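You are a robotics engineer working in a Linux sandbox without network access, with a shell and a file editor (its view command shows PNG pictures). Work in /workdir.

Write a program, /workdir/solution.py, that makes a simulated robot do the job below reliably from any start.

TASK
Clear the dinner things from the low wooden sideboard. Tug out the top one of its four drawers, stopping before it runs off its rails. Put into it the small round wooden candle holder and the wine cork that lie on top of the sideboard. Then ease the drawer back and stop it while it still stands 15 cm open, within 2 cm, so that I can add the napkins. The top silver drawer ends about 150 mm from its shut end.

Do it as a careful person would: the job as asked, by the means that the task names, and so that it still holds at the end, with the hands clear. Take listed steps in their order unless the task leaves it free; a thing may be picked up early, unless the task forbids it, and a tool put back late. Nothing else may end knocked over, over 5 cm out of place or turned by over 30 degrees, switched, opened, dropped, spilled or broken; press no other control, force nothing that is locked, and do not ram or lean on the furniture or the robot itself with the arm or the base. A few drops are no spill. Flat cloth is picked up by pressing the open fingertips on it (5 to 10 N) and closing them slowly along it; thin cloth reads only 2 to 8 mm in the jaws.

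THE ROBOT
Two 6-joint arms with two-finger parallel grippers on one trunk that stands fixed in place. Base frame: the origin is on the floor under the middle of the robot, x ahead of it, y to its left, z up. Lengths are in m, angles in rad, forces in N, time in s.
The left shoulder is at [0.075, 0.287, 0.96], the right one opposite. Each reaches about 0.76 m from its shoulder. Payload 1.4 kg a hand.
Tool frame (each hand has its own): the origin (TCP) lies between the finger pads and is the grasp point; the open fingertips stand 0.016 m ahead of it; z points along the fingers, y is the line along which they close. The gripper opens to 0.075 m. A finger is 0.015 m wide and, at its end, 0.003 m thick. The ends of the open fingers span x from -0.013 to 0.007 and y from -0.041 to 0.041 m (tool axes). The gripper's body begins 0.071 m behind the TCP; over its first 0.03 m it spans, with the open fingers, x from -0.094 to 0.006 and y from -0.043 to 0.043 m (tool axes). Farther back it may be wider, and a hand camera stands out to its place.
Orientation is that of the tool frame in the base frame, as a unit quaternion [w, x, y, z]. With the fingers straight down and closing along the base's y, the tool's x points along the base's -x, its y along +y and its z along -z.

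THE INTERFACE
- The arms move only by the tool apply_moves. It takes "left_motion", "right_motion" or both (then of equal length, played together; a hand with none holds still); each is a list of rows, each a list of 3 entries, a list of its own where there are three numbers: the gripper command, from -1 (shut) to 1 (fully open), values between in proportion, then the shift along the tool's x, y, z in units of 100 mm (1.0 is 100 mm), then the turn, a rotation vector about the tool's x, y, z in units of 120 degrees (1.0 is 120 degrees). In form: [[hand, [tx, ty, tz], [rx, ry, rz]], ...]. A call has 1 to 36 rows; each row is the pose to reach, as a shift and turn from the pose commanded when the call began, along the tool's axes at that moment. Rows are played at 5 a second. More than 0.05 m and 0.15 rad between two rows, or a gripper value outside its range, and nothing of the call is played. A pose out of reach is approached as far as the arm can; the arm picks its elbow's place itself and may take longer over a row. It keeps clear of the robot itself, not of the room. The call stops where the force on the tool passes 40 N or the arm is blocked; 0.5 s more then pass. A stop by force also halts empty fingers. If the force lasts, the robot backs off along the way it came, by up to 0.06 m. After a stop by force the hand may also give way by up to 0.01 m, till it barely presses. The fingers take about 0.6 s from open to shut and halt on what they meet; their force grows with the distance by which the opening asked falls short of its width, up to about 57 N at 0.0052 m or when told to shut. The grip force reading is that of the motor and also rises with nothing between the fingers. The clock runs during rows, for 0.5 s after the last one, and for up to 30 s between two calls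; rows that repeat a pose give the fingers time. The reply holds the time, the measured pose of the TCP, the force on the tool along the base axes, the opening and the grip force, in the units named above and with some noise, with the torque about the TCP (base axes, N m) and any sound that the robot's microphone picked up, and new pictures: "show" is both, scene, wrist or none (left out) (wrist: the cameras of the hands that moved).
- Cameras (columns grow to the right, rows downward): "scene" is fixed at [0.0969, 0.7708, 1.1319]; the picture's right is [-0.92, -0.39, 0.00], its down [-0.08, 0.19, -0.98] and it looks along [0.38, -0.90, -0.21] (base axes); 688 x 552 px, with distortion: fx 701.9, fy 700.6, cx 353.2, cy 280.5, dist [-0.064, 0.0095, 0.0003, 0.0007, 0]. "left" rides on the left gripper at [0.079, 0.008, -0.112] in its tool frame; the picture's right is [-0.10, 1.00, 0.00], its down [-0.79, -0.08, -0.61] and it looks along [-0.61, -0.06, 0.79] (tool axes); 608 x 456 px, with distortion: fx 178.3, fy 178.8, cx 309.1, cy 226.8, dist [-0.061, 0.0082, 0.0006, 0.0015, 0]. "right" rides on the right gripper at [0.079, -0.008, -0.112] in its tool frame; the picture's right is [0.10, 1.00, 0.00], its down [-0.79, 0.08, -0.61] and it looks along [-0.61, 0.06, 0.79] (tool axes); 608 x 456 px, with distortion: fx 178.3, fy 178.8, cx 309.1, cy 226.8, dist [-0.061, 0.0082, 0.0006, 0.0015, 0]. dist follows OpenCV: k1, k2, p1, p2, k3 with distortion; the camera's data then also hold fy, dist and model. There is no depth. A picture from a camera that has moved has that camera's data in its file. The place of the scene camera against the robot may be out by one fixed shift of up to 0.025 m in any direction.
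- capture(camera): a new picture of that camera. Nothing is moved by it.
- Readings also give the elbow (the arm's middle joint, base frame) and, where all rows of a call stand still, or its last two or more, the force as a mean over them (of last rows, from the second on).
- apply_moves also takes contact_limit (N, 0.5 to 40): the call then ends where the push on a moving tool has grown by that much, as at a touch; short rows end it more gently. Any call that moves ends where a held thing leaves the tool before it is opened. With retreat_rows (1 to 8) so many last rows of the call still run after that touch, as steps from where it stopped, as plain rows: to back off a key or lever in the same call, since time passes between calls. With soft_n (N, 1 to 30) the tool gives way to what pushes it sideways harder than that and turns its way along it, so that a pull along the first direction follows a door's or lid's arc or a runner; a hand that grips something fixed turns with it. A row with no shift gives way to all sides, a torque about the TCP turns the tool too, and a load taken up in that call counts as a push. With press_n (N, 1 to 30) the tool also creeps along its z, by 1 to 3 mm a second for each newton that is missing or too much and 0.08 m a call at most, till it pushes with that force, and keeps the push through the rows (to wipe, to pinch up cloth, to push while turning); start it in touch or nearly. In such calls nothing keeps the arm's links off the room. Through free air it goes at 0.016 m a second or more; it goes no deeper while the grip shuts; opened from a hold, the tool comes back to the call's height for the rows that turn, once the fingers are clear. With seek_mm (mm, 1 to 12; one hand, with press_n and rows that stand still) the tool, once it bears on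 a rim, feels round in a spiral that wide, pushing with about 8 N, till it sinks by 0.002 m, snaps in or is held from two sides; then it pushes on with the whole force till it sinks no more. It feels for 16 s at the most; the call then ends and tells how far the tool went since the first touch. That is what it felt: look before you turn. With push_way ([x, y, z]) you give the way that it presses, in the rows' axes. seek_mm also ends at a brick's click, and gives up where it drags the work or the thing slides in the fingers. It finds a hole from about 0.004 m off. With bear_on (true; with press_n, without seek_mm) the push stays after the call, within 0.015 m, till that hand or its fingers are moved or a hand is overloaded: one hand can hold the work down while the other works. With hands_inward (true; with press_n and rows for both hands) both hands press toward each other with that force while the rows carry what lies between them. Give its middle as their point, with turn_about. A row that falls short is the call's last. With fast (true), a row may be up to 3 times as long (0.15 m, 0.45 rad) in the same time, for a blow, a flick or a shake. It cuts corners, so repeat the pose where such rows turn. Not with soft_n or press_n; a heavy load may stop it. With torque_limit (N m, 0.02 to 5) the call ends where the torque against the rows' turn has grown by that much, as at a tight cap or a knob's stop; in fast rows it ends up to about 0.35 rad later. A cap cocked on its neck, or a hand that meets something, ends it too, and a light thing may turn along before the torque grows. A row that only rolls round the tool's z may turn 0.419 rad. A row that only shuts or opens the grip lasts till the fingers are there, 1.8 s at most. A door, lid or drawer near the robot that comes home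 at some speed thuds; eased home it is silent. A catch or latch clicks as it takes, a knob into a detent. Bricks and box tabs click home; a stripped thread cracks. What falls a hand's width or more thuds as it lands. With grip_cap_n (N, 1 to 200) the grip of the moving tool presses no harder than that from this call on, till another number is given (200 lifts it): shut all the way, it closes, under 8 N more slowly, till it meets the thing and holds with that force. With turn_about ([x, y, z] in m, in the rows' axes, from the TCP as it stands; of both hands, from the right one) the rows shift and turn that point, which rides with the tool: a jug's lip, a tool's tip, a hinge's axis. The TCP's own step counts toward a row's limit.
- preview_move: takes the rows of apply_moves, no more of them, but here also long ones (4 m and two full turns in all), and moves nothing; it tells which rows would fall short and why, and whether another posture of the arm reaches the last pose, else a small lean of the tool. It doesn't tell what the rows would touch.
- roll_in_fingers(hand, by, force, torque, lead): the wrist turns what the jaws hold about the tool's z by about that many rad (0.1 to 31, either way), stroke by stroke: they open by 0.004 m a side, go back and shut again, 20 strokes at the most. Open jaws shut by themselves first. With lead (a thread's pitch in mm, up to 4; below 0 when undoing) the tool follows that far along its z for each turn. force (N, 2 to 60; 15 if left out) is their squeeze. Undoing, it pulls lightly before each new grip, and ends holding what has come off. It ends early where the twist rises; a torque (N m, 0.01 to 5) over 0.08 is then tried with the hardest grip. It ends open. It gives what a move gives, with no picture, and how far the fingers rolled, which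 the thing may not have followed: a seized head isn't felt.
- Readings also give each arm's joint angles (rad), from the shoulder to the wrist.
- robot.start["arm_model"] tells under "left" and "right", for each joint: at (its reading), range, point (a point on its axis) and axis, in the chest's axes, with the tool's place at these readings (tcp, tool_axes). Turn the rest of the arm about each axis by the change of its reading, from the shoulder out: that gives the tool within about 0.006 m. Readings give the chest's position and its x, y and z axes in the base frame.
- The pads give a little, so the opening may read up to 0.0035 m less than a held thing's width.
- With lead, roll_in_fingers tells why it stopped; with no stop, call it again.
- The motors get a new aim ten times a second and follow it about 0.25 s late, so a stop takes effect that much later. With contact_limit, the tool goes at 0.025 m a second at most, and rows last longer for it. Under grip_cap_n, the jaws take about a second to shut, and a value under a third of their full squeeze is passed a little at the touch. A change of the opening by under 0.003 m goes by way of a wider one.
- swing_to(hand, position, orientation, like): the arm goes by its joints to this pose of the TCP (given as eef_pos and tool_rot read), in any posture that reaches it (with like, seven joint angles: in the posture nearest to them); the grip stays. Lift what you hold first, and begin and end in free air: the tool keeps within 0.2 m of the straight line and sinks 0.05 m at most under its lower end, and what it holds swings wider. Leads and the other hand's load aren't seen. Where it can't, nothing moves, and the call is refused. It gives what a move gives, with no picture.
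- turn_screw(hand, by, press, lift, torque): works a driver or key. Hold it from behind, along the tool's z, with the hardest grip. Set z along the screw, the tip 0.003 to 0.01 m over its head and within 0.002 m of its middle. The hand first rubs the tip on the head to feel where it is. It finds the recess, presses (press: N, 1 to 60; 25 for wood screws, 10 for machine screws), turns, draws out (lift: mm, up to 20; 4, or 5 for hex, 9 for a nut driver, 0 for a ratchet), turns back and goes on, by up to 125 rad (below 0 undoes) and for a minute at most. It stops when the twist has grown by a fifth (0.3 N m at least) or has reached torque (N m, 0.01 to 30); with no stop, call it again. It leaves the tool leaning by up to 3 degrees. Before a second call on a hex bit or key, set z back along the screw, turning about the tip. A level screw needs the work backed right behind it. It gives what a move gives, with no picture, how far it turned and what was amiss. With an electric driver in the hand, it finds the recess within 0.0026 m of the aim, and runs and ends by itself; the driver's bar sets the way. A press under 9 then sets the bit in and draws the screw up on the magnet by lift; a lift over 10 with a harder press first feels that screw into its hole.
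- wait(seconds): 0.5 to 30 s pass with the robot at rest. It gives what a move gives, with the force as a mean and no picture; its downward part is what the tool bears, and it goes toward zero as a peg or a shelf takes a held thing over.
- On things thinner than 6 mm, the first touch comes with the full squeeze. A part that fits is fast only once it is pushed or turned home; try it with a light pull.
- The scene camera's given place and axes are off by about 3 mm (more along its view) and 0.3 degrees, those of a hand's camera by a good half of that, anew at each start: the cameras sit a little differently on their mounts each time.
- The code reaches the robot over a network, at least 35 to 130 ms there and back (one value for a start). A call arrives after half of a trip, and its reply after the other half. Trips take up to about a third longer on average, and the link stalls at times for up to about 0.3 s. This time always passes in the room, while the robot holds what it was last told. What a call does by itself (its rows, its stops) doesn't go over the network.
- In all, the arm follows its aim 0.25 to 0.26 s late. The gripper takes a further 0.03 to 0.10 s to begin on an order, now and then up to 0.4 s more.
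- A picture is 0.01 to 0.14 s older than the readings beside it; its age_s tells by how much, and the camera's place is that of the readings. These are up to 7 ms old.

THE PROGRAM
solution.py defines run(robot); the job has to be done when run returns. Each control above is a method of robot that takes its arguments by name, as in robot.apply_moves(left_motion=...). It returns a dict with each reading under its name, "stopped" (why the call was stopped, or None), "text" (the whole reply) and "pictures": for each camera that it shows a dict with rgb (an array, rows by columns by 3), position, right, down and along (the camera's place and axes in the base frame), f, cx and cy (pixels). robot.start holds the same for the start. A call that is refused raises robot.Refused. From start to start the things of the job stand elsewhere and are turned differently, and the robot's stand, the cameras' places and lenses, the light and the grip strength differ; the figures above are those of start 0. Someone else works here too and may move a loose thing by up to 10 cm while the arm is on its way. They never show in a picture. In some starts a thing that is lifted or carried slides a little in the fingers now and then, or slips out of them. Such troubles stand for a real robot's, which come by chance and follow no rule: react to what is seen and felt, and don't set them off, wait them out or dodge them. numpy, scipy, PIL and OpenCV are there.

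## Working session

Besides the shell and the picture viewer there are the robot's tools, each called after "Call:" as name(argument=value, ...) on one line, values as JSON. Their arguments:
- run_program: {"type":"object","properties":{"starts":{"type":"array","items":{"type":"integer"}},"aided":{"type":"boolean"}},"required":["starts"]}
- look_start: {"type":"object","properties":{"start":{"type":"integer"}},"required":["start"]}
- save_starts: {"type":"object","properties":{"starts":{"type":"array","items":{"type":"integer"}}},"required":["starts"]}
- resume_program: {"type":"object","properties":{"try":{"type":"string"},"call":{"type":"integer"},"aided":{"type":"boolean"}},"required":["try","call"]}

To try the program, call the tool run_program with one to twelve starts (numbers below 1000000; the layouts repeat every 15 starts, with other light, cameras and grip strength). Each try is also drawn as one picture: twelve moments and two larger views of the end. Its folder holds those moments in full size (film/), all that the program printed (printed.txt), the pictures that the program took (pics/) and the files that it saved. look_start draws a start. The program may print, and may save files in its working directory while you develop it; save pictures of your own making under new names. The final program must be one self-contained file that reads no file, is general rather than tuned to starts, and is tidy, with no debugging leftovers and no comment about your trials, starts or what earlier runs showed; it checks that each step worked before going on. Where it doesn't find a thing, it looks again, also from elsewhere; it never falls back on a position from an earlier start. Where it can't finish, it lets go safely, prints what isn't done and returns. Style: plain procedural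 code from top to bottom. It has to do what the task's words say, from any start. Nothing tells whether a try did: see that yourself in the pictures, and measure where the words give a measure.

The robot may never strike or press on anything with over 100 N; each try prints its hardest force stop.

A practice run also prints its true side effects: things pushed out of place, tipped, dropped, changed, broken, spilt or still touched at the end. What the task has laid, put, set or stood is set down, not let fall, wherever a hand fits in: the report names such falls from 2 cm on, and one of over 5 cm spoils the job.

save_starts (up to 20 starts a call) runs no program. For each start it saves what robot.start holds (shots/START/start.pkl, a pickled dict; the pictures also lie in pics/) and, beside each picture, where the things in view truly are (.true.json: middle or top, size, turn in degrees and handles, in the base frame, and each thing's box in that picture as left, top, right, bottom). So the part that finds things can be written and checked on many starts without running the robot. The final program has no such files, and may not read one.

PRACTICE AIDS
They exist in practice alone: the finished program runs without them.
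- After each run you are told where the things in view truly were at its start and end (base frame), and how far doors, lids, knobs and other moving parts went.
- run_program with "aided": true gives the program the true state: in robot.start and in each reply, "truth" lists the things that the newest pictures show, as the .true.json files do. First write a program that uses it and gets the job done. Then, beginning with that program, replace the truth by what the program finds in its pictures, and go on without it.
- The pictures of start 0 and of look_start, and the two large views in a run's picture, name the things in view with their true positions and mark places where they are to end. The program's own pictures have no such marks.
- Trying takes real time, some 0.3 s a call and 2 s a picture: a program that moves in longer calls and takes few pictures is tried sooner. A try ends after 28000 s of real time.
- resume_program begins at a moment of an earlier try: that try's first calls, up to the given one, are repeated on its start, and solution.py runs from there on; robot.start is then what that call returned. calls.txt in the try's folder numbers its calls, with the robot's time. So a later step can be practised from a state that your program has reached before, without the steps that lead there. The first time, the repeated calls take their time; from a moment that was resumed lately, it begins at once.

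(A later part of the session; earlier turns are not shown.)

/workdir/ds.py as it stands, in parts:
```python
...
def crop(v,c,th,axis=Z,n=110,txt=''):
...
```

Call:
run_program(starts=[2007,2008,2009,2010,2011,2012,2013,2014,2015,2016,2017,2018])

```text
start 2007: the program ran to its end; ended at 167 s after 106 calls; force stops 0; side effects: none; picture: runs/027_start2007/film.png
truly, at the start (base frame, m): top silver drawer middle [0.786, -0.05, 0.707], slid to 0.0 (shut 0.0, open 0.31); candle holder middle [0.718, -0.074, 0.838], turned 107.0 degrees; wine cork middle [0.754, 0.013, 0.845], turned 108.0 degrees
truly, at the end (base frame, m): top silver drawer middle [0.638, -0.05, 0.707], slid to 0.1476 (shut 0.0, open 0.31); candle holder middle [0.625, -0.056, 0.705], turned 169.0 degrees; top silver drawer compartment top [0.695, -0.05, 0.692], turned 0.0 degrees; wine cork middle [0.637, -0.007, 0.712], turned 45.0 degrees
truly, parts that move: top silver drawer slides from 0 (shut) to 310 (open) mm: 0 at the start, 0 to 256 on the way, 147.6 at the end; monday lid turns from 0 (shut) to 120 (open) degrees: -0 at the start, -0 to -0 on the way, -0 at the end; third silver drawer slides from 0 (shut) to 310 (open) mm: 0 at the start, 0 to 0 on the way, 0 at the end; second silver drawer slides from 0 (shut) to 310 (open) mm: 0 at the start, 0 to 0 on the way, 0 at the end
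The top drawer stands 145 mm open.
The candle holder is in the drawer.
The wine cork is in the drawer.

start 2008: the program ran to its end; ended at 166 s after 104 calls; force stops 0; side effects: none; picture: runs/027_start2008/film.png
truly, at the start (base frame, m): top silver drawer middle [0.786, 0.0, 0.707], slid to 0.0 (shut 0.0, open 0.31); candle holder middle [0.673, -0.191, 0.838], turned -87.0 degrees; wine cork middle [0.689, 0.089, 0.845], turned -158.0 degrees
truly, at the end (base frame, m): top silver drawer middle [0.641, 0.0, 0.707], slid to 0.1449 (shut 0.0, open 0.31); candle holder middle [0.634, -0.008, 0.705], turned -25.0 degrees; top silver drawer compartment top [0.698, 0.0, 0.692], turned 0.0 degrees; wine cork middle [0.647, 0.042, 0.712], turned 151.0 degrees
truly, parts that move: top silver drawer slides from 0 (shut) to 310 (open) mm: 0 at the start, 0 to 256.4 on the way, 144.9 at the end; third silver drawer slides from 0 (shut) to 310 (open) mm: 0 at the start, 0 to 0 on the way, 0 at the end; second silver drawer slides from 0 (shut) to 310 (open) mm: 0 at the start, 0 to 0 on the way, 0 at the end
The top drawer stands 145 mm open.
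The candle holder is in the drawer.
The wine cork is in the drawer.

start 2009: the program ran to its end; ended at 156 s after 102 calls; force stops 0; side effects: none; picture: runs/027_start2009/film.png
truly, at the start (base frame, m): top silver drawer middle [0.786, 0.0, 0.707], slid to 0.0 (shut 0.0, open 0.31); candle holder middle [0.696, -0.204, 0.838], turned 61.0 degrees; wine cork middle [0.715, 0.131, 0.845], turned 75.0 degrees
truly, at the end (base frame, m): top silver drawer middle [0.639, 0.0, 0.707], slid to 0.147 (shut 0.0, open 0.31); candle holder middle [0.633, -0.007, 0.705], turned 121.0 degrees; top silver drawer compartment top [0.696, 0.0, 0.692], turned 0.0 degrees; wine cork middle [0.642, 0.047, 0.712], turned 21.0 degrees
truly, parts that move: top silver drawer slides from 0 (shut) to 310 (open) mm: 0 at the start, 0 to 258.7 on the way, 147 at the end; third silver drawer slides from 0 (shut) to 310 (open) mm: 0 at the start, 0 to 0 on the way, 0 at the end; second silver drawer slides from 0 (shut) to 310 (open) mm: 0 at the start, 0 to 0 on the way, 0 at the end; monday lid turns from 0 (shut) to 120 (open) degrees: -0 at the start, -0 to -0 on the way, -0 at the end
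The top drawer stands 144 mm open.
The candle holder is in the drawer.
The wine cork is in the drawer.

start 2010: the program ran to its end; ended at 160 s after 102 calls; force stops 0; side effects: none; picture: runs/027_start2010/film.png
truly, at the start (base frame, m): top silver drawer middle [0.786, -0.05, 0.707], slid to 0.0 (shut 0.0, open 0.31); candle holder middle [0.735, -0.165, 0.838], turned -88.0 degrees; wine cork middle [0.66, -0.002, 0.845], turned -127.0 degrees
truly, at the end (base frame, m): top silver drawer middle [0.64, -0.05, 0.707], slid to 0.1455 (shut 0.0, open 0.31); candle holder middle [0.632, -0.057, 0.705], turned -28.0 degrees; top silver drawer compartment top [0.698, -0.05, 0.692], turned 0.0 degrees; wine cork middle [0.648, -0.005, 0.712], turned -168.0 degrees
truly, parts that move: top silver drawer slides from 0 (shut) to 310 (open) mm: 0 at the start, 0 to 257 on the way, 145.5 at the end; third silver drawer slides from 0 (shut) to 310 (open) mm: 0 at the start, 0 to 0 on the way, 0 at the end; second silver drawer slides from 0 (shut) to 310 (open) mm: 0 at the start, 0 to 0 on the way, 0 at the end
The top drawer stands 143 mm open.
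The candle holder is in the drawer.
The wine cork is in the drawer.

start 2011: the program ran to its end; ended at 161 s after 103 calls; force stops 0; side effects: none; picture: runs/027_start2011/film.png
truly, at the start (base frame, m): top silver drawer middle [0.636, 0.05, 0.707], slid to 0.0 (shut 0.0, open 0.31); candle holder middle [0.688, -0.157, 0.838], turned -118.0 degrees; wine cork middle [0.631, 0.059, 0.845], turned 28.0 degrees
truly, at the end (base frame, m): top silver drawer middle [0.489, 0.05, 0.707], slid to 0.1469 (shut 0.0, open 0.31); candle holder middle [0.463, 0.042, 0.705], turned -61.0 degrees; top silver drawer compartment top [0.546, 0.05, 0.692], turned 0.0 degrees; wine cork middle [0.478, 0.093, 0.712], turned -17.0 degrees; fork middle [0.486, 0.244, 0.693], turned 0.0 degrees; fork middle [0.486, 0.287, 0.693], turned -2.0 degrees; fork middle [0.486, 0.204, 0.693], turned -1.0 degrees; fork middle [0.486, 0.161, 0.693], turned -1.0 degrees; spoon middle [0.486, -0.157, 0.695], turned -1.0 degrees; fork middle [0.486, 0.118, 0.693], turned 0.0 degrees; spoon middle [0.486, -0.103, 0.695], turned -2.0 degrees; spoon middle [0.487, 0.07, 0.695], turned -2.0 degrees
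truly, parts that move: top silver drawer slides from 0 (shut) to 310 (open) mm: 0 at the start, 0 to 218 on the way, 146.9 at the end; third silver drawer slides from 0 (shut) to 310 (open) mm: 0 at the start, 0 to 0 on the way, 0 at the end; second silver drawer slides from 0 (shut) to 310 (open) mm: 0 at the start, 0 to 0 on the way, 0 at the end
The top drawer stands 144 mm open.
The candle holder is in the drawer.
The wine cork is in the drawer.

start 2012: the program ran to its end; ended at 167 s after 103 calls; force stops 0; side effects: none; picture: runs/027_start2012/film.png
truly, at the start (base frame, m): top silver drawer middle [0.786, 0.0, 0.707], slid to 0.0 (shut 0.0, open 0.31); candle holder middle [0.668, -0.071, 0.838], turned 23.0 degrees; wine cork middle [0.753, 0.069, 0.845], turned 88.0 degrees
truly, at the end (base frame, m): top silver drawer middle [0.638, 0.0, 0.707], slid to 0.1474 (shut 0.0, open 0.31); candle holder middle [0.632, -0.011, 0.705], turned 72.0 degrees; top silver drawer compartment top [0.696, 0.0, 0.692], turned 0.0 degrees; wine cork middle [0.631, 0.038, 0.712], turned 25.0 degrees
truly, parts that move: top silver drawer slides from 0 (shut) to 310 (open) mm: 0 at the start, 0 to 257.1 on the way, 147.4 at the end; third silver drawer slides from 0 (shut) to 310 (open) mm: 0 at the start, 0 to 0 on the way, 0 at the end; second silver drawer slides from 0 (shut) to 310 (open) mm: 0 at the start, 0 to 0 on the way, 0 at the end
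The top drawer stands 145 mm open.
The candle holder is in the drawer.
The wine cork is in the drawer.

start 2013: the program ran to its end; ended at 162 s after 101 calls; force stops 0; side effects: none; picture: runs/027_start2013/film.png
truly, at the start (base frame, m): top silver drawer middle [0.736, -0.05, 0.707], slid to 0.0 (shut 0.0, open 0.31); candle holder middle [0.723, -0.162, 0.838], turned 93.0 degrees; wine cork middle [0.72, -0.047, 0.845], turned -117.0 degrees
truly, at the end (base frame, m): top silver drawer middle [0.59, -0.05, 0.707], slid to 0.1456 (shut 0.0, open 0.31); candle holder middle [0.581, -0.056, 0.705], turned 150.0 degrees; top silver drawer compartment top [0.647, -0.05, 0.692], turned 0.0 degrees; wine cork middle [0.577, -0.119, 0.712], turned -71.0 degrees
truly, parts that move: top silver drawer slides from 0 (shut) to 310 (open) mm: 0 at the start, 0 to 255.1 on the way, 145.6 at the end; third silver drawer slides from 0 (shut) to 310 (open) mm: 0 at the start, 0 to 0 on the way, 0 at the end; second silver drawer slides from 0 (shut) to 310 (open) mm: 0 at the start, 0 to 0 on the way, 0 at the end
The top drawer stands 143 mm open.
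The candle holder is in the drawer.
The wine cork is in the drawer.

start 2014: the program ran to its end; ended at 161 s after 102 calls; force stops 0; side effects: none; picture: runs/027_start2014/film.png
truly, at the start (base frame, m): top silver drawer middle [0.786, -0.05, 0.707], slid to 0.0 (shut 0.0, open 0.31); candle holder middle [0.705, -0.108, 0.838], turned -167.0 degrees; wine cork middle [0.694, 0.119, 0.845], turned -173.0 degrees
truly, at the end (base frame, m): top silver drawer middle [0.638, -0.05, 0.707], slid to 0.1473 (shut 0.0, open 0.31); candle holder middle [0.649, -0.009, 0.706], turned -114.0 degrees; top silver drawer compartment top [0.696, -0.05, 0.692], turned 0.0 degrees; wine cork middle [0.631, 0.038, 0.712], turned 137.0 degrees
truly, parts that move: top silver drawer slides from 0 (shut) to 310 (open) mm: 0 at the start, 0 to 256.9 on the way, 147.3 at the end; third silver drawer slides from 0 (shut) to 310 (open) mm: 0 at the start, 0 to 0 on the way, 0 at the end; second silver drawer slides from 0 (shut) to 310 (open) mm: 0 at the start, 0 to 0 on the way, 0 at the end
The top drawer stands 145 mm open.
The candle holder is in the drawer.
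The wine cork is in the drawer.

start 2015: the program ran to its end; ended at 166 s after 103 calls; force stops 0; side effects: none; picture: runs/027_start2015/film.png
truly, at the start (base frame, m): top silver drawer middle [0.786, -0.05, 0.707], slid to 0.0 (shut 0.0, open 0.31); candle holder middle [0.711, -0.156, 0.838], turned -105.0 degrees; wine cork middle [0.718, -0.046, 0.845], turned -64.0 degrees
truly, at the end (base frame, m): top silver drawer middle [0.638, -0.05, 0.707], slid to 0.1481 (shut 0.0, open 0.31); candle holder middle [0.629, -0.059, 0.705], turned -49.0 degrees; top silver drawer compartment top [0.695, -0.05, 0.692], turned 0.0 degrees; wine cork middle [0.646, -0.129, 0.712], turned -16.0 degrees
truly, parts that move: top silver drawer slides from 0 (shut) to 310 (open) mm: 0 at the start, 0 to 256.6 on the way, 148.1 at the end; third silver drawer slides from 0 (shut) to 310 (open) mm: 0 at the start, 0 to 0 on the way, 0 at the end; second silver drawer slides from 0 (shut) to 310 (open) mm: 0 at the start, 0 to 0 on the way, 0 at the end
The top drawer stands 147 mm open.
The candle holder is in the drawer.
The wine cork is in the drawer.

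start 2016: the program ran to its end; ended at 153 s after 101 calls; force stops 0; side effects: none; picture: runs/027_start2016/film.png
truly, at the start (base frame, m): top silver drawer middle [0.786, 0.0, 0.707], slid to 0.0 (shut 0.0, open 0.31); candle holder middle [0.721, 0.013, 0.838], turned 35.0 degrees; wine cork middle [0.71, 0.14, 0.845], turned -160.0 degrees
truly, at the end (base frame, m): top silver drawer middle [0.638, 0.0, 0.707], slid to 0.1481 (shut 0.0, open 0.31); candle holder middle [0.635, -0.016, 0.705], turned -9.0 degrees; top silver drawer compartment top [0.695, 0.0, 0.692], turned 0.0 degrees; wine cork middle [0.65, 0.042, 0.712], turned 144.0 degrees
truly, parts that move: top silver drawer slides from 0 (shut) to 310 (open) mm: 0 at the start, 0 to 257.4 on the way, 148.1 at the end; third silver drawer slides from 0 (shut) to 310 (open) mm: 0 at the start, 0 to 0 on the way, 0 at the end; second silver drawer slides from 0 (shut) to 310 (open) mm: 0 at the start, 0 to 0 on the way, 0 at the end
The top drawer stands 144 mm open.
The candle holder is in the drawer.
The wine cork is in the drawer.

start 2017: the program ran to its end; ended at 167 s after 102 calls; force stops 0; side effects: none; picture: runs/027_start2017/film.png
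truly, at the start (base frame, m): top silver drawer middle [0.786, 0.0, 0.707], slid to 0.0 (shut 0.0, open 0.31); candle holder middle [0.673, 0.019, 0.838], turned 73.0 degrees; wine cork middle [0.748, -0.041, 0.845], turned -26.0 degrees
truly, at the end (base frame, m): top silver drawer middle [0.637, 0.0, 0.707], slid to 0.1491 (shut 0.0, open 0.31); candle holder middle [0.625, -0.014, 0.705], turned 30.0 degrees; top silver drawer compartment top [0.694, 0.0, 0.692], turned 0.0 degrees; wine cork middle [0.642, -0.08, 0.712], turned 35.0 degrees
truly, parts that move: top silver drawer slides from 0 (shut) to 310 (open) mm: 0 at the start, 0 to 258.9 on the way, 149.1 at the end; third silver drawer slides from 0 (shut) to 310 (open) mm: 0 at the start, 0 to 0 on the way, 0 at the end; second silver drawer slides from 0 (shut) to 310 (open) mm: 0 at the start, 0 to 0 on the way, 0 at the end
The top drawer stands 148 mm open.
The candle holder is in the drawer.
The wine cork is in the drawer.

start 2018: the program ran to its end; ended at 174 s after 110 calls; force stops 0; side effects: none; picture: runs/027_start2018/film.png
truly, at the start (base frame, m): top silver drawer middle [0.786, 0.05, 0.707], slid to 0.0 (shut 0.0, open 0.31); candle holder middle [0.745, -0.118, 0.838], turned 164.0 degrees; wine cork middle [0.734, 0.215, 0.845], turned -84.0 degrees
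truly, at the end (base frame, m): top silver drawer middle [0.637, 0.05, 0.707], slid to 0.1481 (shut 0.0, open 0.31); candle holder middle [0.633, -0.018, 0.705], turned -127.0 degrees; top silver drawer compartment top [0.695, 0.05, 0.692], turned 0.0 degrees; wine cork middle [0.629, 0.042, 0.712], turned -145.0 degrees
truly, parts that move: top silver drawer slides from 0 (shut) to 310 (open) mm: 0 at the start, 0 to 255.4 on the way, 148.1 at the end; third silver drawer slides from 0 (shut) to 310 (open) mm: 0 at the start, 0 to 0 on the way, 0 at the end; second silver drawer slides from 0 (shut) to 310 (open) mm: 0 at the start, 0 to 0 on the way, 0 at the end
The top drawer stands 147 mm open.
The candle holder is in the drawer.
The wine cork is in the drawer.
```

Call:
run_program(starts=[2019,2020,2021,45312,90013,123464,300008,450010,600003,750007,900001,999992])

```text
start 2019: the program ran to its end; ended at 166 s after 103 calls; force stops 0; side effects: none; picture: runs/028_start2019/film.png
truly, at the start (base frame, m): top silver drawer middle [0.786, 0.0, 0.707], slid to 0.0 (shut 0.0, open 0.31); candle holder middle [0.704, -0.045, 0.838], turned -175.0 degrees; wine cork middle [0.735, 0.122, 0.845], turned 0.0 degrees
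truly, at the end (base frame, m): top silver drawer middle [0.636, 0.0, 0.707], slid to 0.1492 (shut 0.0, open 0.31); candle holder middle [0.629, -0.005, 0.705], turned -128.0 degrees; top silver drawer compartment top [0.694, 0.0, 0.692], turned 0.0 degrees; wine cork middle [0.639, 0.049, 0.712], turned -54.0 degrees
truly, parts that move: top silver drawer slides from 0 (shut) to 310 (open) mm: 0 at the start, 0 to 256.2 on the way, 149.2 at the end; third silver drawer slides from 0 (shut) to 310 (open) mm: 0 at the start, 0 to 0 on the way, 0 at the end; second silver drawer slides from 0 (shut) to 310 (open) mm: 0 at the start, 0 to 0 on the way, 0 at the end
The top drawer stands 148 mm open.
The candle holder is in the drawer.
The wine cork is in the drawer.

start 2020: the program ran to its end; ended at 163 s after 103 calls; force stops 0; side effects: none; picture: runs/028_start2020/film.png
truly, at the start (base frame, m): top silver drawer middle [0.736, 0.05, 0.707], slid to 0.0 (shut 0.0, open 0.31); candle holder middle [0.688, -0.07, 0.838], turned -77.0 degrees; wine cork middle [0.652, 0.031, 0.845], turned 84.0 degrees
truly, at the end (base frame, m): top silver drawer middle [0.589, 0.05, 0.707], slid to 0.1468 (shut 0.0, open 0.31); candle holder middle [0.583, 0.045, 0.705], turned -29.0 degrees; top silver drawer compartment top [0.646, 0.05, 0.692], turned 0.0 degrees; wine cork middle [0.589, 0.1, 0.712], turned 39.0 degrees
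truly, parts that move: top silver drawer slides from 0 (shut) to 310 (open) mm: 0 at the start, 0 to 258 on the way, 146.8 at the end; third silver drawer slides from 0 (shut) to 310 (open) mm: 0 at the start, 0 to 0 on the way, 0 at the end; second silver drawer slides from 0 (shut) to 310 (open) mm: 0 at the start, 0 to 0 on the way, 0 at the end
The top drawer stands 145 mm open.
The candle holder is in the drawer.
The wine cork is in the drawer.

start 2021: the program ran to its end; ended at 158 s after 100 calls; force stops 0; side effects: none; picture: runs/028_start2021/film.png
truly, at the start (base frame, m): top silver drawer middle [0.636, 0.05, 0.707], slid to 0.0 (shut 0.0, open 0.31); candle holder middle [0.603, -0.18, 0.838], turned -21.0 degrees; wine cork middle [0.67, 0.067, 0.845], turned 172.0 degrees
truly, at the end (base frame, m): top silver drawer middle [0.487, 0.05, 0.707], slid to 0.1486 (shut 0.0, open 0.31); candle holder middle [0.471, 0.042, 0.705], turned 35.0 degrees; top silver drawer compartment top [0.544, 0.05, 0.692], turned 0.0 degrees; wine cork middle [0.466, 0.081, 0.712], turned 136.0 degrees; fork middle [0.484, 0.244, 0.693], turned 0.0 degrees; fork middle [0.484, 0.287, 0.693], turned -2.0 degrees; fork middle [0.484, 0.204, 0.693], turned -1.0 degrees; spoon middle [0.484, -0.157, 0.695], turned -1.0 degrees; fork middle [0.484, 0.161, 0.693], turned -1.0 degrees; spoon middle [0.484, -0.103, 0.695], turned -2.0 degrees; fork middle [0.495, 0.113, 0.693], turned 1.0 degrees; spoon middle [0.484, 0.068, 0.695], turned -1.0 degrees
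truly, parts that move: top silver drawer slides from 0 (shut) to 310 (open) mm: 0 at the start, 0 to 207.5 on the way, 148.6 at the end; third silver drawer slides from 0 (shut) to 310 (open) mm: 0 at the start, 0 to 0 on the way, 0 at the end; second silver drawer slides from 0 (shut) to 310 (open) mm: 0 at the start, 0 to 0 on the way, 0 at the end
The top drawer stands 148 mm open.
The candle holder is in the drawer.
The wine cork is in the drawer.

start 45312: the program ran to its end; ended at 215 s after 135 calls; force stops 0; side effects: none; picture: runs/028_start45312/film.png
truly, at the start (base frame, m): top silver drawer middle [0.786, -0.05, 0.707], slid to 0.0 (shut 0.0, open 0.31); candle holder middle [0.718, -0.074, 0.838], turned 107.0 degrees; wine cork middle [0.754, 0.013, 0.845], turned 108.0 degrees
truly, at the end (base frame, m): top silver drawer middle [0.639, -0.05, 0.707], slid to 0.1468 (shut 0.0, open 0.31); candle holder middle [0.638, 0.044, 0.706], turned 132.0 degrees; top silver drawer compartment top [0.696, -0.05, 0.692], turned 0.0 degrees; wine cork middle [0.633, -0.091, 0.707], turned 30.0 degrees
truly, parts that move: top silver drawer slides from 0 (shut) to 310 (open) mm: 0 at the start, 0 to 255.7 on the way, 146.8 at the end; monday lid turns from 0 (shut) to 120 (open) degrees: -0 at the start, -0 to -0 on the way, -0 at the end; third silver drawer slides from 0 (shut) to 310 (open) mm: 0 at the start, 0 to 0 on the way, 0 at the end; second silver drawer slides from 0 (shut) to 310 (open) mm: 0 at the start, 0 to 0 on the way, 0 at the end
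The top drawer stands 147 mm open.
The candle holder is in the drawer.
The wine cork is in the drawer.

start 90013: the program ran to its end; ended at 162 s after 105 calls; force stops 0; side effects: none; picture: runs/028_start90013/film.png
truly, at the start (base frame, m): top silver drawer middle [0.786, 0.0, 0.707], slid to 0.0 (shut 0.0, open 0.31); candle holder middle [0.673, -0.191, 0.838], turned -87.0 degrees; wine cork middle [0.689, 0.089, 0.845], turned -158.0 degrees
truly, at the end (base frame, m): top silver drawer middle [0.638, 0.0, 0.707], slid to 0.1475 (shut 0.0, open 0.31); candle holder middle [0.635, -0.004, 0.705], turned -28.0 degrees; top silver drawer compartment top [0.695, 0.0, 0.692], turned 0.0 degrees; wine cork middle [0.647, 0.047, 0.712], turned 156.0 degrees
truly, parts that move: top silver drawer slides from 0 (shut) to 310 (open) mm: 0 at the start, 0 to 256.7 on the way, 147.5 at the end; third silver drawer slides from 0 (shut) to 310 (open) mm: 0 at the start, 0 to 0 on the way, 0 at the end; second silver drawer slides from 0 (shut) to 310 (open) mm: 0 at the start, 0 to 0 on the way, 0 at the end
The top drawer stands 145 mm open.
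The candle holder is in the drawer.
The wine cork is in the drawer.

start 123464: the program ran to its end; ended at 162 s after 103 calls; force stops 0; side effects: none; picture: runs/028_start123464/film.png
truly, at the start (base frame, m): top silver drawer middle [0.786, 0.0, 0.707], slid to 0.0 (shut 0.0, open 0.31); candle holder middle [0.696, -0.204, 0.838], turned 61.0 degrees; wine cork middle [0.715, 0.131, 0.845], turned 75.0 degrees
truly, at the end (base frame, m): top silver drawer middle [0.638, 0.0, 0.707], slid to 0.1477 (shut 0.0, open 0.31); candle holder middle [0.634, -0.005, 0.705], turned 121.0 degrees; top silver drawer compartment top [0.695, 0.0, 0.692], turned 0.0 degrees; wine cork middle [0.64, 0.048, 0.712], turned 21.0 degrees
truly, parts that move: top silver drawer slides from 0 (shut) to 310 (open) mm: 0 at the start, 0 to 258.7 on the way, 147.7 at the end; third silver drawer slides from 0 (shut) to 310 (open) mm: 0 at the start, 0 to 0 on the way, 0 at the end; second silver drawer slides from 0 (shut) to 310 (open) mm: 0 at the start, 0 to 0 on the way, 0 at the end
The top drawer stands 147 mm open.
The candle holder is in the drawer.
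The wine cork is in the drawer.

start 300008: the program ran to its end; ended at 164 s after 101 calls; force stops 0; side effects: none; picture: runs/028_start300008/film.png
truly, at the start (base frame, m): top silver drawer middle [0.786, 0.05, 0.707], slid to 0.0 (shut 0.0, open 0.31); candle holder middle [0.745, -0.118, 0.838], turned 164.0 degrees; wine cork middle [0.734, 0.215, 0.845], turned -84.0 degrees
truly, at the end (base frame, m): top silver drawer middle [0.639, 0.05, 0.707], slid to 0.1469 (shut 0.0, open 0.31); candle holder middle [0.651, 0.097, 0.705], turned -133.0 degrees; top silver drawer compartment top [0.696, 0.05, 0.692], turned 0.0 degrees; wine cork middle [0.627, -0.016, 0.712], turned -147.0 degrees
truly, parts that move: top silver drawer slides from 0 (shut) to 310 (open) mm: 0 at the start, 0 to 256.7 on the way, 146.9 at the end; third silver drawer slides from 0 (shut) to 310 (open) mm: 0 at the start, 0 to 0 on the way, 0 at the end; second silver drawer slides from 0 (shut) to 310 (open) mm: 0 at the start, 0 to 0 on the way, 0 at the end
The top drawer stands 147 mm open.
The candle holder is in the drawer.
The wine cork is in the drawer.

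start 450010: the program ran to its end; ended at 158 s after 102 calls; force stops 0; side effects: none; picture: runs/028_start450010/film.png
truly, at the start (base frame, m): top silver drawer middle [0.736, 0.05, 0.707], slid to 0.0 (shut 0.0, open 0.31); candle holder middle [0.688, -0.07, 0.838], turned -77.0 degrees; wine cork middle [0.652, 0.031, 0.845], turned 84.0 degrees
truly, at the end (base frame, m): top silver drawer middle [0.59, 0.05, 0.707], slid to 0.1456 (shut 0.0, open 0.31); candle holder middle [0.582, 0.044, 0.705], turned -29.0 degrees; top silver drawer compartment top [0.647, 0.05, 0.692], turned 0.0 degrees; wine cork middle [0.596, 0.098, 0.712], turned 41.0 degrees
truly, parts that move: top silver drawer slides from 0 (shut) to 310 (open) mm: 0 at the start, 0 to 257.5 on the way, 145.6 at the end; third silver drawer slides from 0 (shut) to 310 (open) mm: 0 at the start, 0 to 0 on the way, 0 at the end; second silver drawer slides from 0 (shut) to 310 (open) mm: 0 at the start, 0 to 0 on the way, 0 at the end
The top drawer stands 145 mm open.
The candle holder is in the drawer.
The wine cork is in the drawer.

start 600003: the program ran to its end; ended at 169 s after 110 calls; force stops 0; side effects: none; picture: runs/028_start600003/film.png
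truly, at the start (base frame, m): top silver drawer middle [0.736, -0.05, 0.707], slid to 0.0 (shut 0.0, open 0.31); candle holder middle [0.723, -0.162, 0.838], turned 93.0 degrees; wine cork middle [0.72, -0.047, 0.845], turned -117.0 degrees
truly, at the end (base frame, m): top silver drawer middle [0.591, -0.05, 0.707], slid to 0.1451 (shut 0.0, open 0.31); candle holder middle [0.585, -0.054, 0.705], turned 150.0 degrees; top silver drawer compartment top [0.648, -0.05, 0.692], turned 0.0 degrees; wine cork middle [0.577, -0.12, 0.712], turned -71.0 degrees
truly, parts that move: top silver drawer slides from 0 (shut) to 310 (open) mm: 0 at the start, 0 to 257.1 on the way, 145.1 at the end; third silver drawer slides from 0 (shut) to 310 (open) mm: 0 at the start, 0 to 0 on the way, 0 at the end; second silver drawer slides from 0 (shut) to 310 (open) mm: 0 at the start, 0 to 0 on the way, 0 at the end
The top drawer stands 144 mm open.
The candle holder is in the drawer.
The wine cork is in the drawer.

start 750007: the program ran to its end; ended at 161 s after 101 calls; force stops 0; side effects: none; picture: runs/028_start750007/film.png
truly, at the start (base frame, m): top silver drawer middle [0.786, 0.0, 0.707], slid to 0.0 (shut 0.0, open 0.31); candle holder middle [0.673, 0.019, 0.838], turned 73.0 degrees; wine cork middle [0.748, -0.041, 0.845], turned -26.0 degrees
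truly, at the end (base frame, m): top silver drawer middle [0.637, 0.0, 0.707], slid to 0.1482 (shut 0.0, open 0.31); candle holder middle [0.642, -0.014, 0.705], turned 30.0 degrees; top silver drawer compartment top [0.695, 0.0, 0.692], turned 0.0 degrees; wine cork middle [0.631, 0.094, 0.712], turned 36.0 degrees
truly, parts that move: top silver drawer slides from 0 (shut) to 310 (open) mm: 0 at the start, 0 to 260.4 on the way, 148.2 at the end; third silver drawer slides from 0 (shut) to 310 (open) mm: 0 at the start, 0 to 0 on the way, 0 at the end; second silver drawer slides from 0 (shut) to 310 (open) mm: 0 at the start, 0 to 0 on the way, 0 at the end
The top drawer stands 145 mm open.
The candle holder is in the drawer.
The wine cork is in the drawer.

start 900001: the program ran to its end; ended at 162 s after 101 calls; force stops 0; side effects: none; picture: runs/028_start900001/film.png
truly, at the start (base frame, m): top silver drawer middle [0.636, 0.05, 0.707], slid to 0.0 (shut 0.0, open 0.31); candle holder middle [0.688, -0.157, 0.838], turned -118.0 degrees; wine cork middle [0.631, 0.059, 0.845], turned 28.0 degrees
truly, at the end (base frame, m): top silver drawer middle [0.486, 0.05, 0.707], slid to 0.1498 (shut 0.0, open 0.31); candle holder middle [0.463, 0.043, 0.705], turned -63.0 degrees; top silver drawer compartment top [0.543, 0.05, 0.692], turned 0.0 degrees; wine cork middle [0.469, 0.094, 0.712], turned -20.0 degrees; fork middle [0.483, 0.244, 0.693], turned 0.0 degrees; fork middle [0.483, 0.287, 0.693], turned -2.0 degrees; fork middle [0.483, 0.204, 0.693], turned -1.0 degrees; fork middle [0.483, 0.161, 0.693], turned -1.0 degrees; spoon middle [0.483, -0.157, 0.695], turned -1.0 degrees; fork middle [0.483, 0.118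, 0.693], turned 0.0 degrees; spoon middle [0.483, -0.103, 0.695], turned -2.0 degrees; spoon middle [0.483, 0.069, 0.695], turned -2.0 degrees
truly, parts that move: top silver drawer slides from 0 (shut) to 310 (open) mm: 0 at the start, 0 to 216.8 on the way, 149.8 at the end; third silver drawer slides from 0 (shut) to 310 (open) mm: 0 at the start, 0 to 0 on the way, 0 at the end; second silver drawer slides from 0 (shut) to 310 (open) mm: 0 at the start, 0 to 0 on the way, 0 at the end
The top drawer stands 147 mm open.
The candle holder is in the drawer.
The wine cork is in the drawer.

start 999992: the program ran to its end; ended at 158 s after 101 calls; force stops 0; side effects: none; picture: runs/028_start999992/film.png
truly, at the start (base frame, m): top silver drawer middle [0.786, 0.0, 0.707], slid to 0.0 (shut 0.0, open 0.31); candle holder middle [0.668, -0.071, 0.838], turned 23.0 degrees; wine cork middle [0.753, 0.069, 0.845], turned 88.0 degrees
truly, at the end (base frame, m): top silver drawer middle [0.638, 0.0, 0.707], slid to 0.1478 (shut 0.0, open 0.31); candle holder middle [0.647, 0.035, 0.706], turned 69.0 degrees; top silver drawer compartment top [0.695, 0.0, 0.692], turned 0.0 degrees; wine cork middle [0.635, -0.126, 0.712], turned 24.0 degrees
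truly, parts that move: top silver drawer slides from 0 (shut) to 310 (open) mm: 0 at the start, 0 to 256.9 on the way, 147.8 at the end; third silver drawer slides from 0 (shut) to 310 (open) mm: 0 at the start, 0 to 0 on the way, 0 at the end; second silver drawer slides from 0 (shut) to 310 (open) mm: 0 at the start, 0 to 0 on the way, 0 at the end
The top drawer stands 144 mm open.
The candle holder is in the drawer.
The wine cork is in the drawer.
```

```bash
cd /workdir && for d in runs/027* runs/028*; do echo -n "$(basename $d):$(ls $d/pics/*.png | wc -l) "; done; echo; cmp solution.py runs/028_start45312/solution.py && echo same; python3 - <<'E'
import glob,os
from PIL import Image,ImageDraw
f=sorted(glob.glob('runs/028_start45312/pics/*.png'))[8:-3]
print(len(f))
W,H=320,250
im=Image.new('RGB',(5*W,((len(f)+4)//5)*H))
for k,x in enumerate(f):
    p=Image.open(x).convert('RGB').crop((190,90,430,278)).rotate(180).resize((W,H),Image.BICUBIC)
    ImageDraw.Draw(p).text((3,3),os.path.basename(x),fill='yellow')
    im.paste(p,(k%5*W,k//5*H))
im.save('pics/a.png')
E
```

```text
027_start2007:24 027_start2008:23 027_start2009:23 027_start2010:23 027_start2011:23 027_start2012:23 027_start2013:23 027_start2014:23 027_start2015:23 027_start2016:23 027_start2017:23 027_start2018:24 028_start123464:23 028_start2019:23 028_start2020:23 028_start2021:23 028_start300008:23 028_start450010:23 028_start45312:30 028_start600003:27 028_start750007:23 028_start900001:23 028_start90013:23 028_start999992:23 
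same
19
```

View /workdir/pics/a.png

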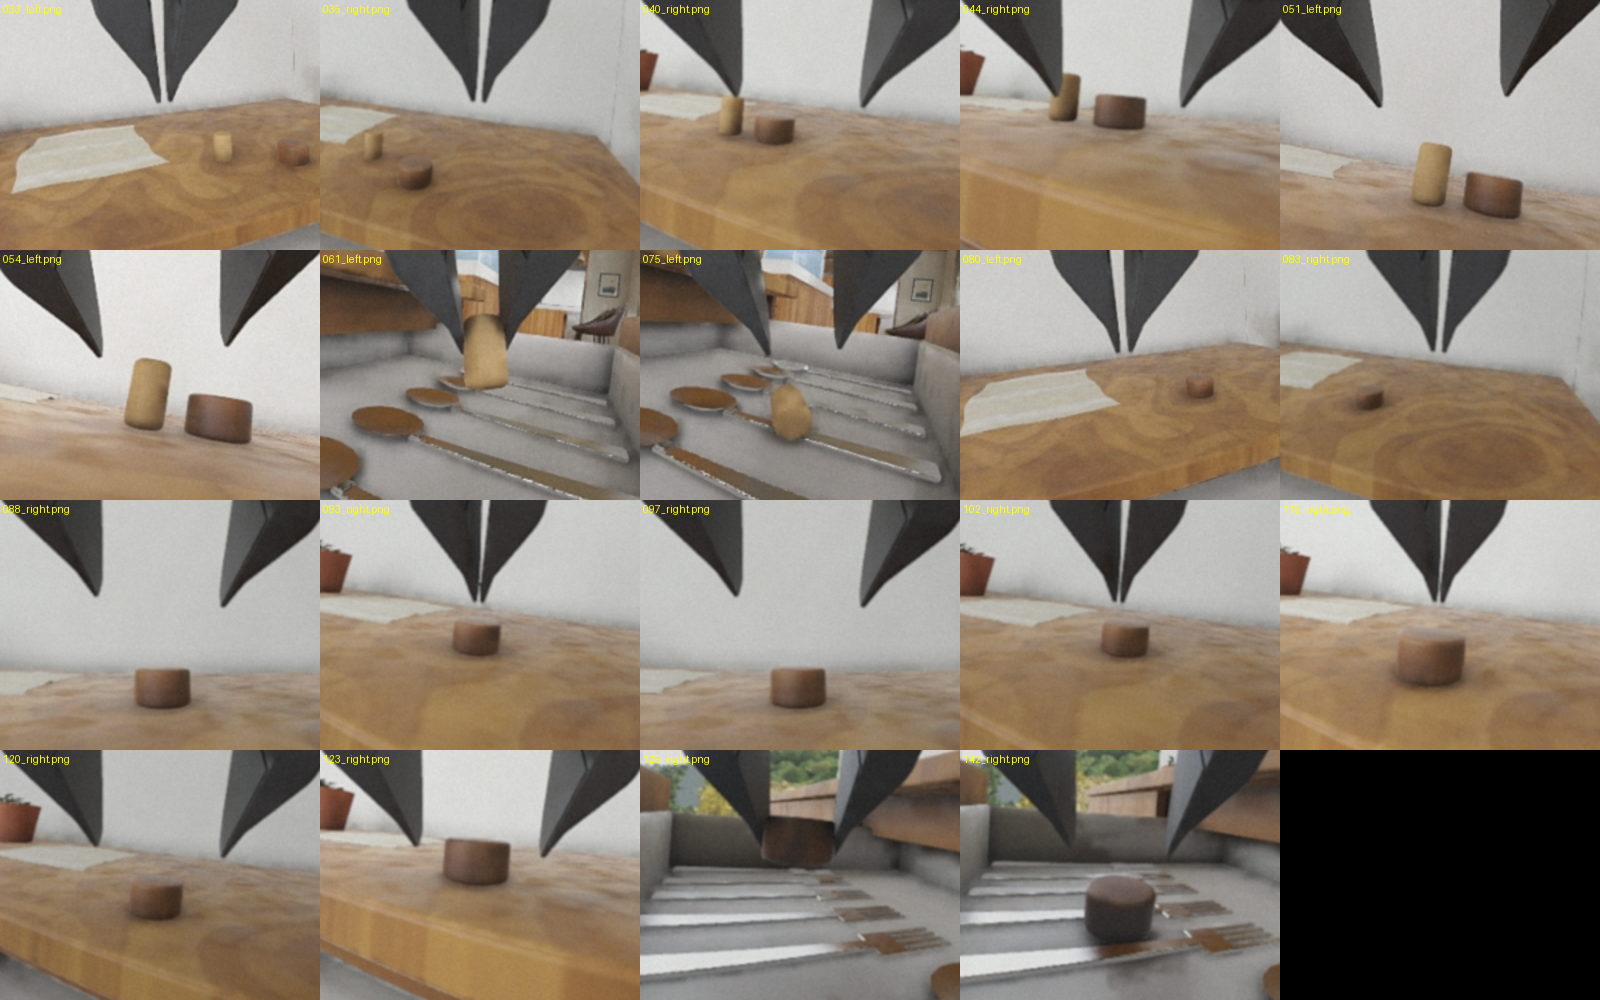

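View /workdir/runs/028_start45312/film.png

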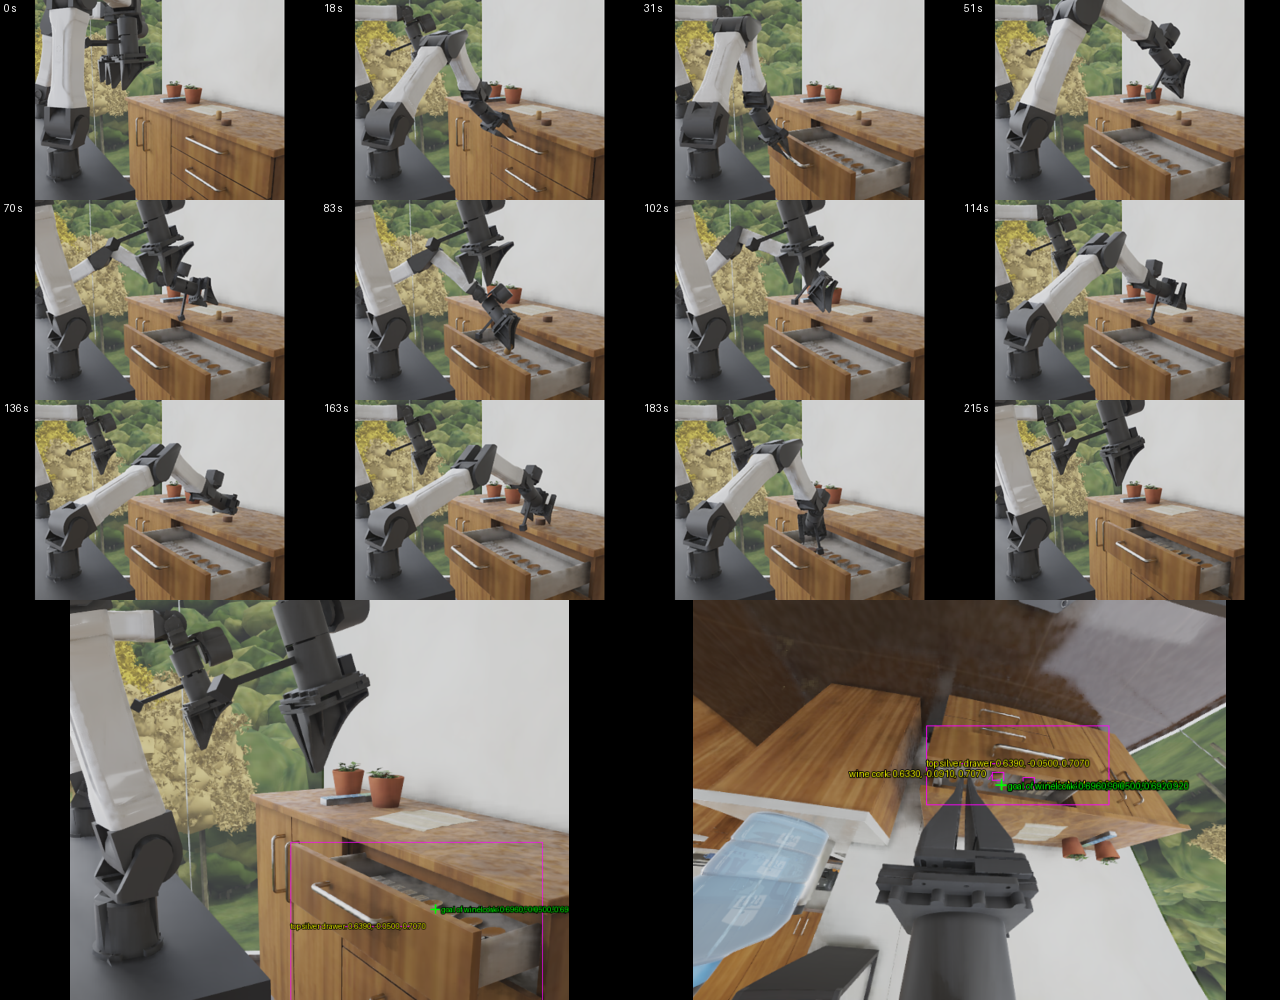

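```bash
cd /workdir && python3 - <<'E'
import glob,os
from PIL import Image,ImageDraw
W,H=200,157
im=Image.new('RGB',(8*W,6*H))
for j,d in enumerate(('027_start2007','027_start2018','028_start600003')):
    f=sorted(glob.glob(f'runs/{d}/pics/*.png'))[8:-3]
    for k,x in enumerate(f):
        p=Image.open(x).convert('RGB').crop((190,90,430,278)).rotate(180).resize((W,H),Image.BICUBIC)
        ImageDraw.Draw(p).text((3,H-12),d[9:]+' '+os.path.basename(x),fill='blue')
        im.paste(p,(k%8*W,(2*j+k//8)*H))
im.save('pics/a.png')
E
cmp solution.py runs/028_start999992/solution.py && echo "final file = tried file"
```

```text
final file = tried file
```

View /workdir/pics/a.png

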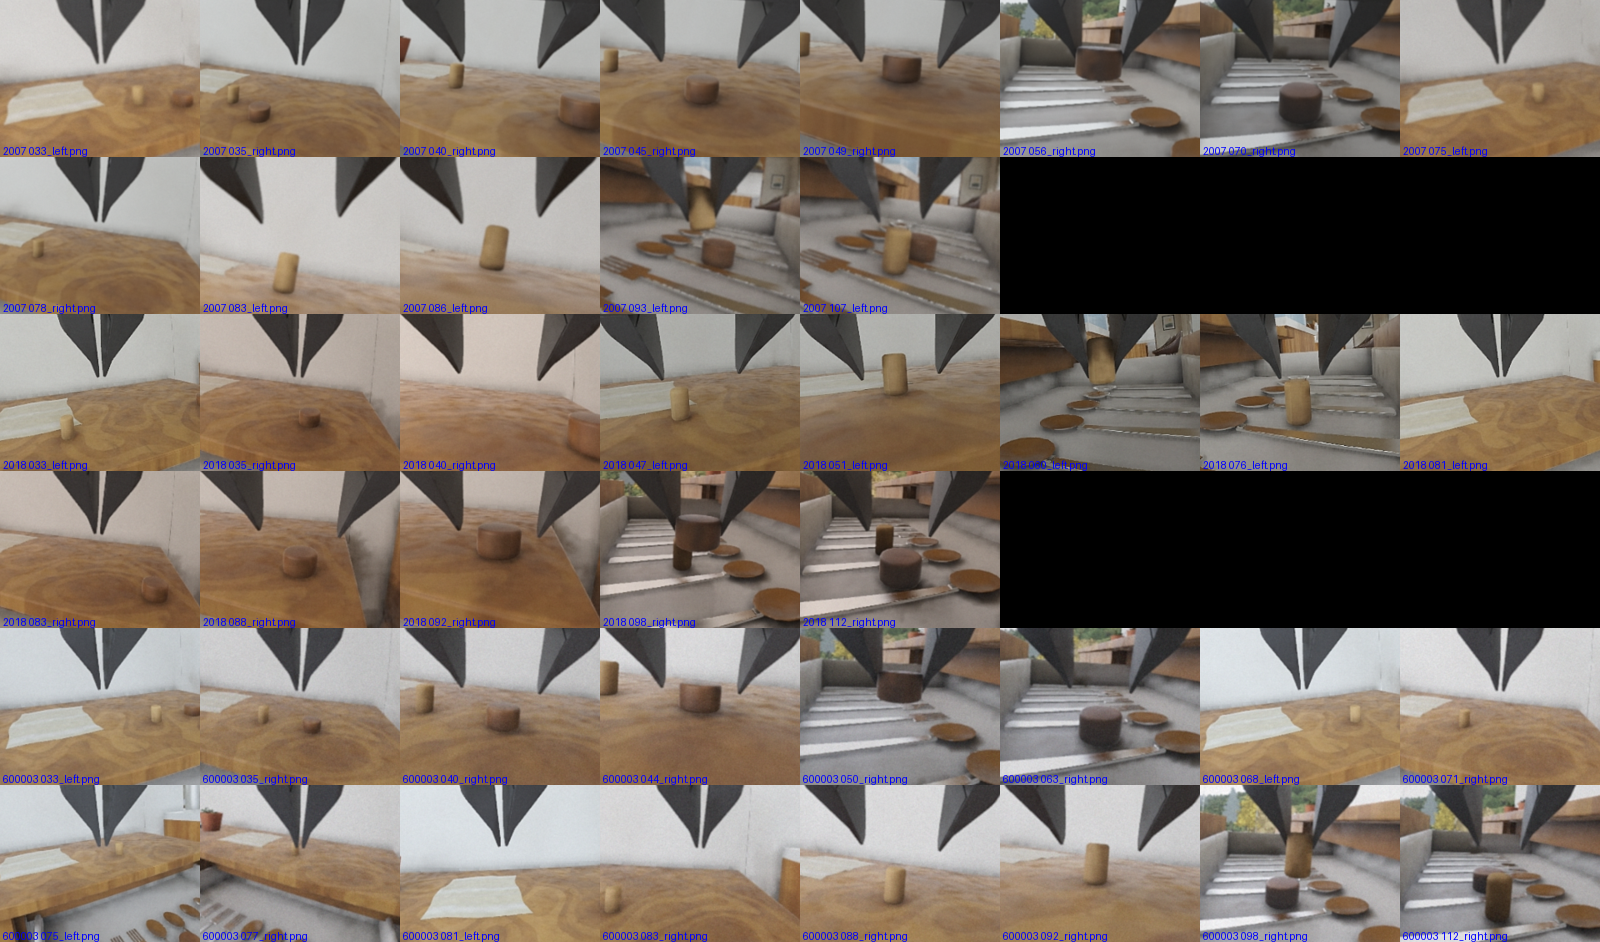

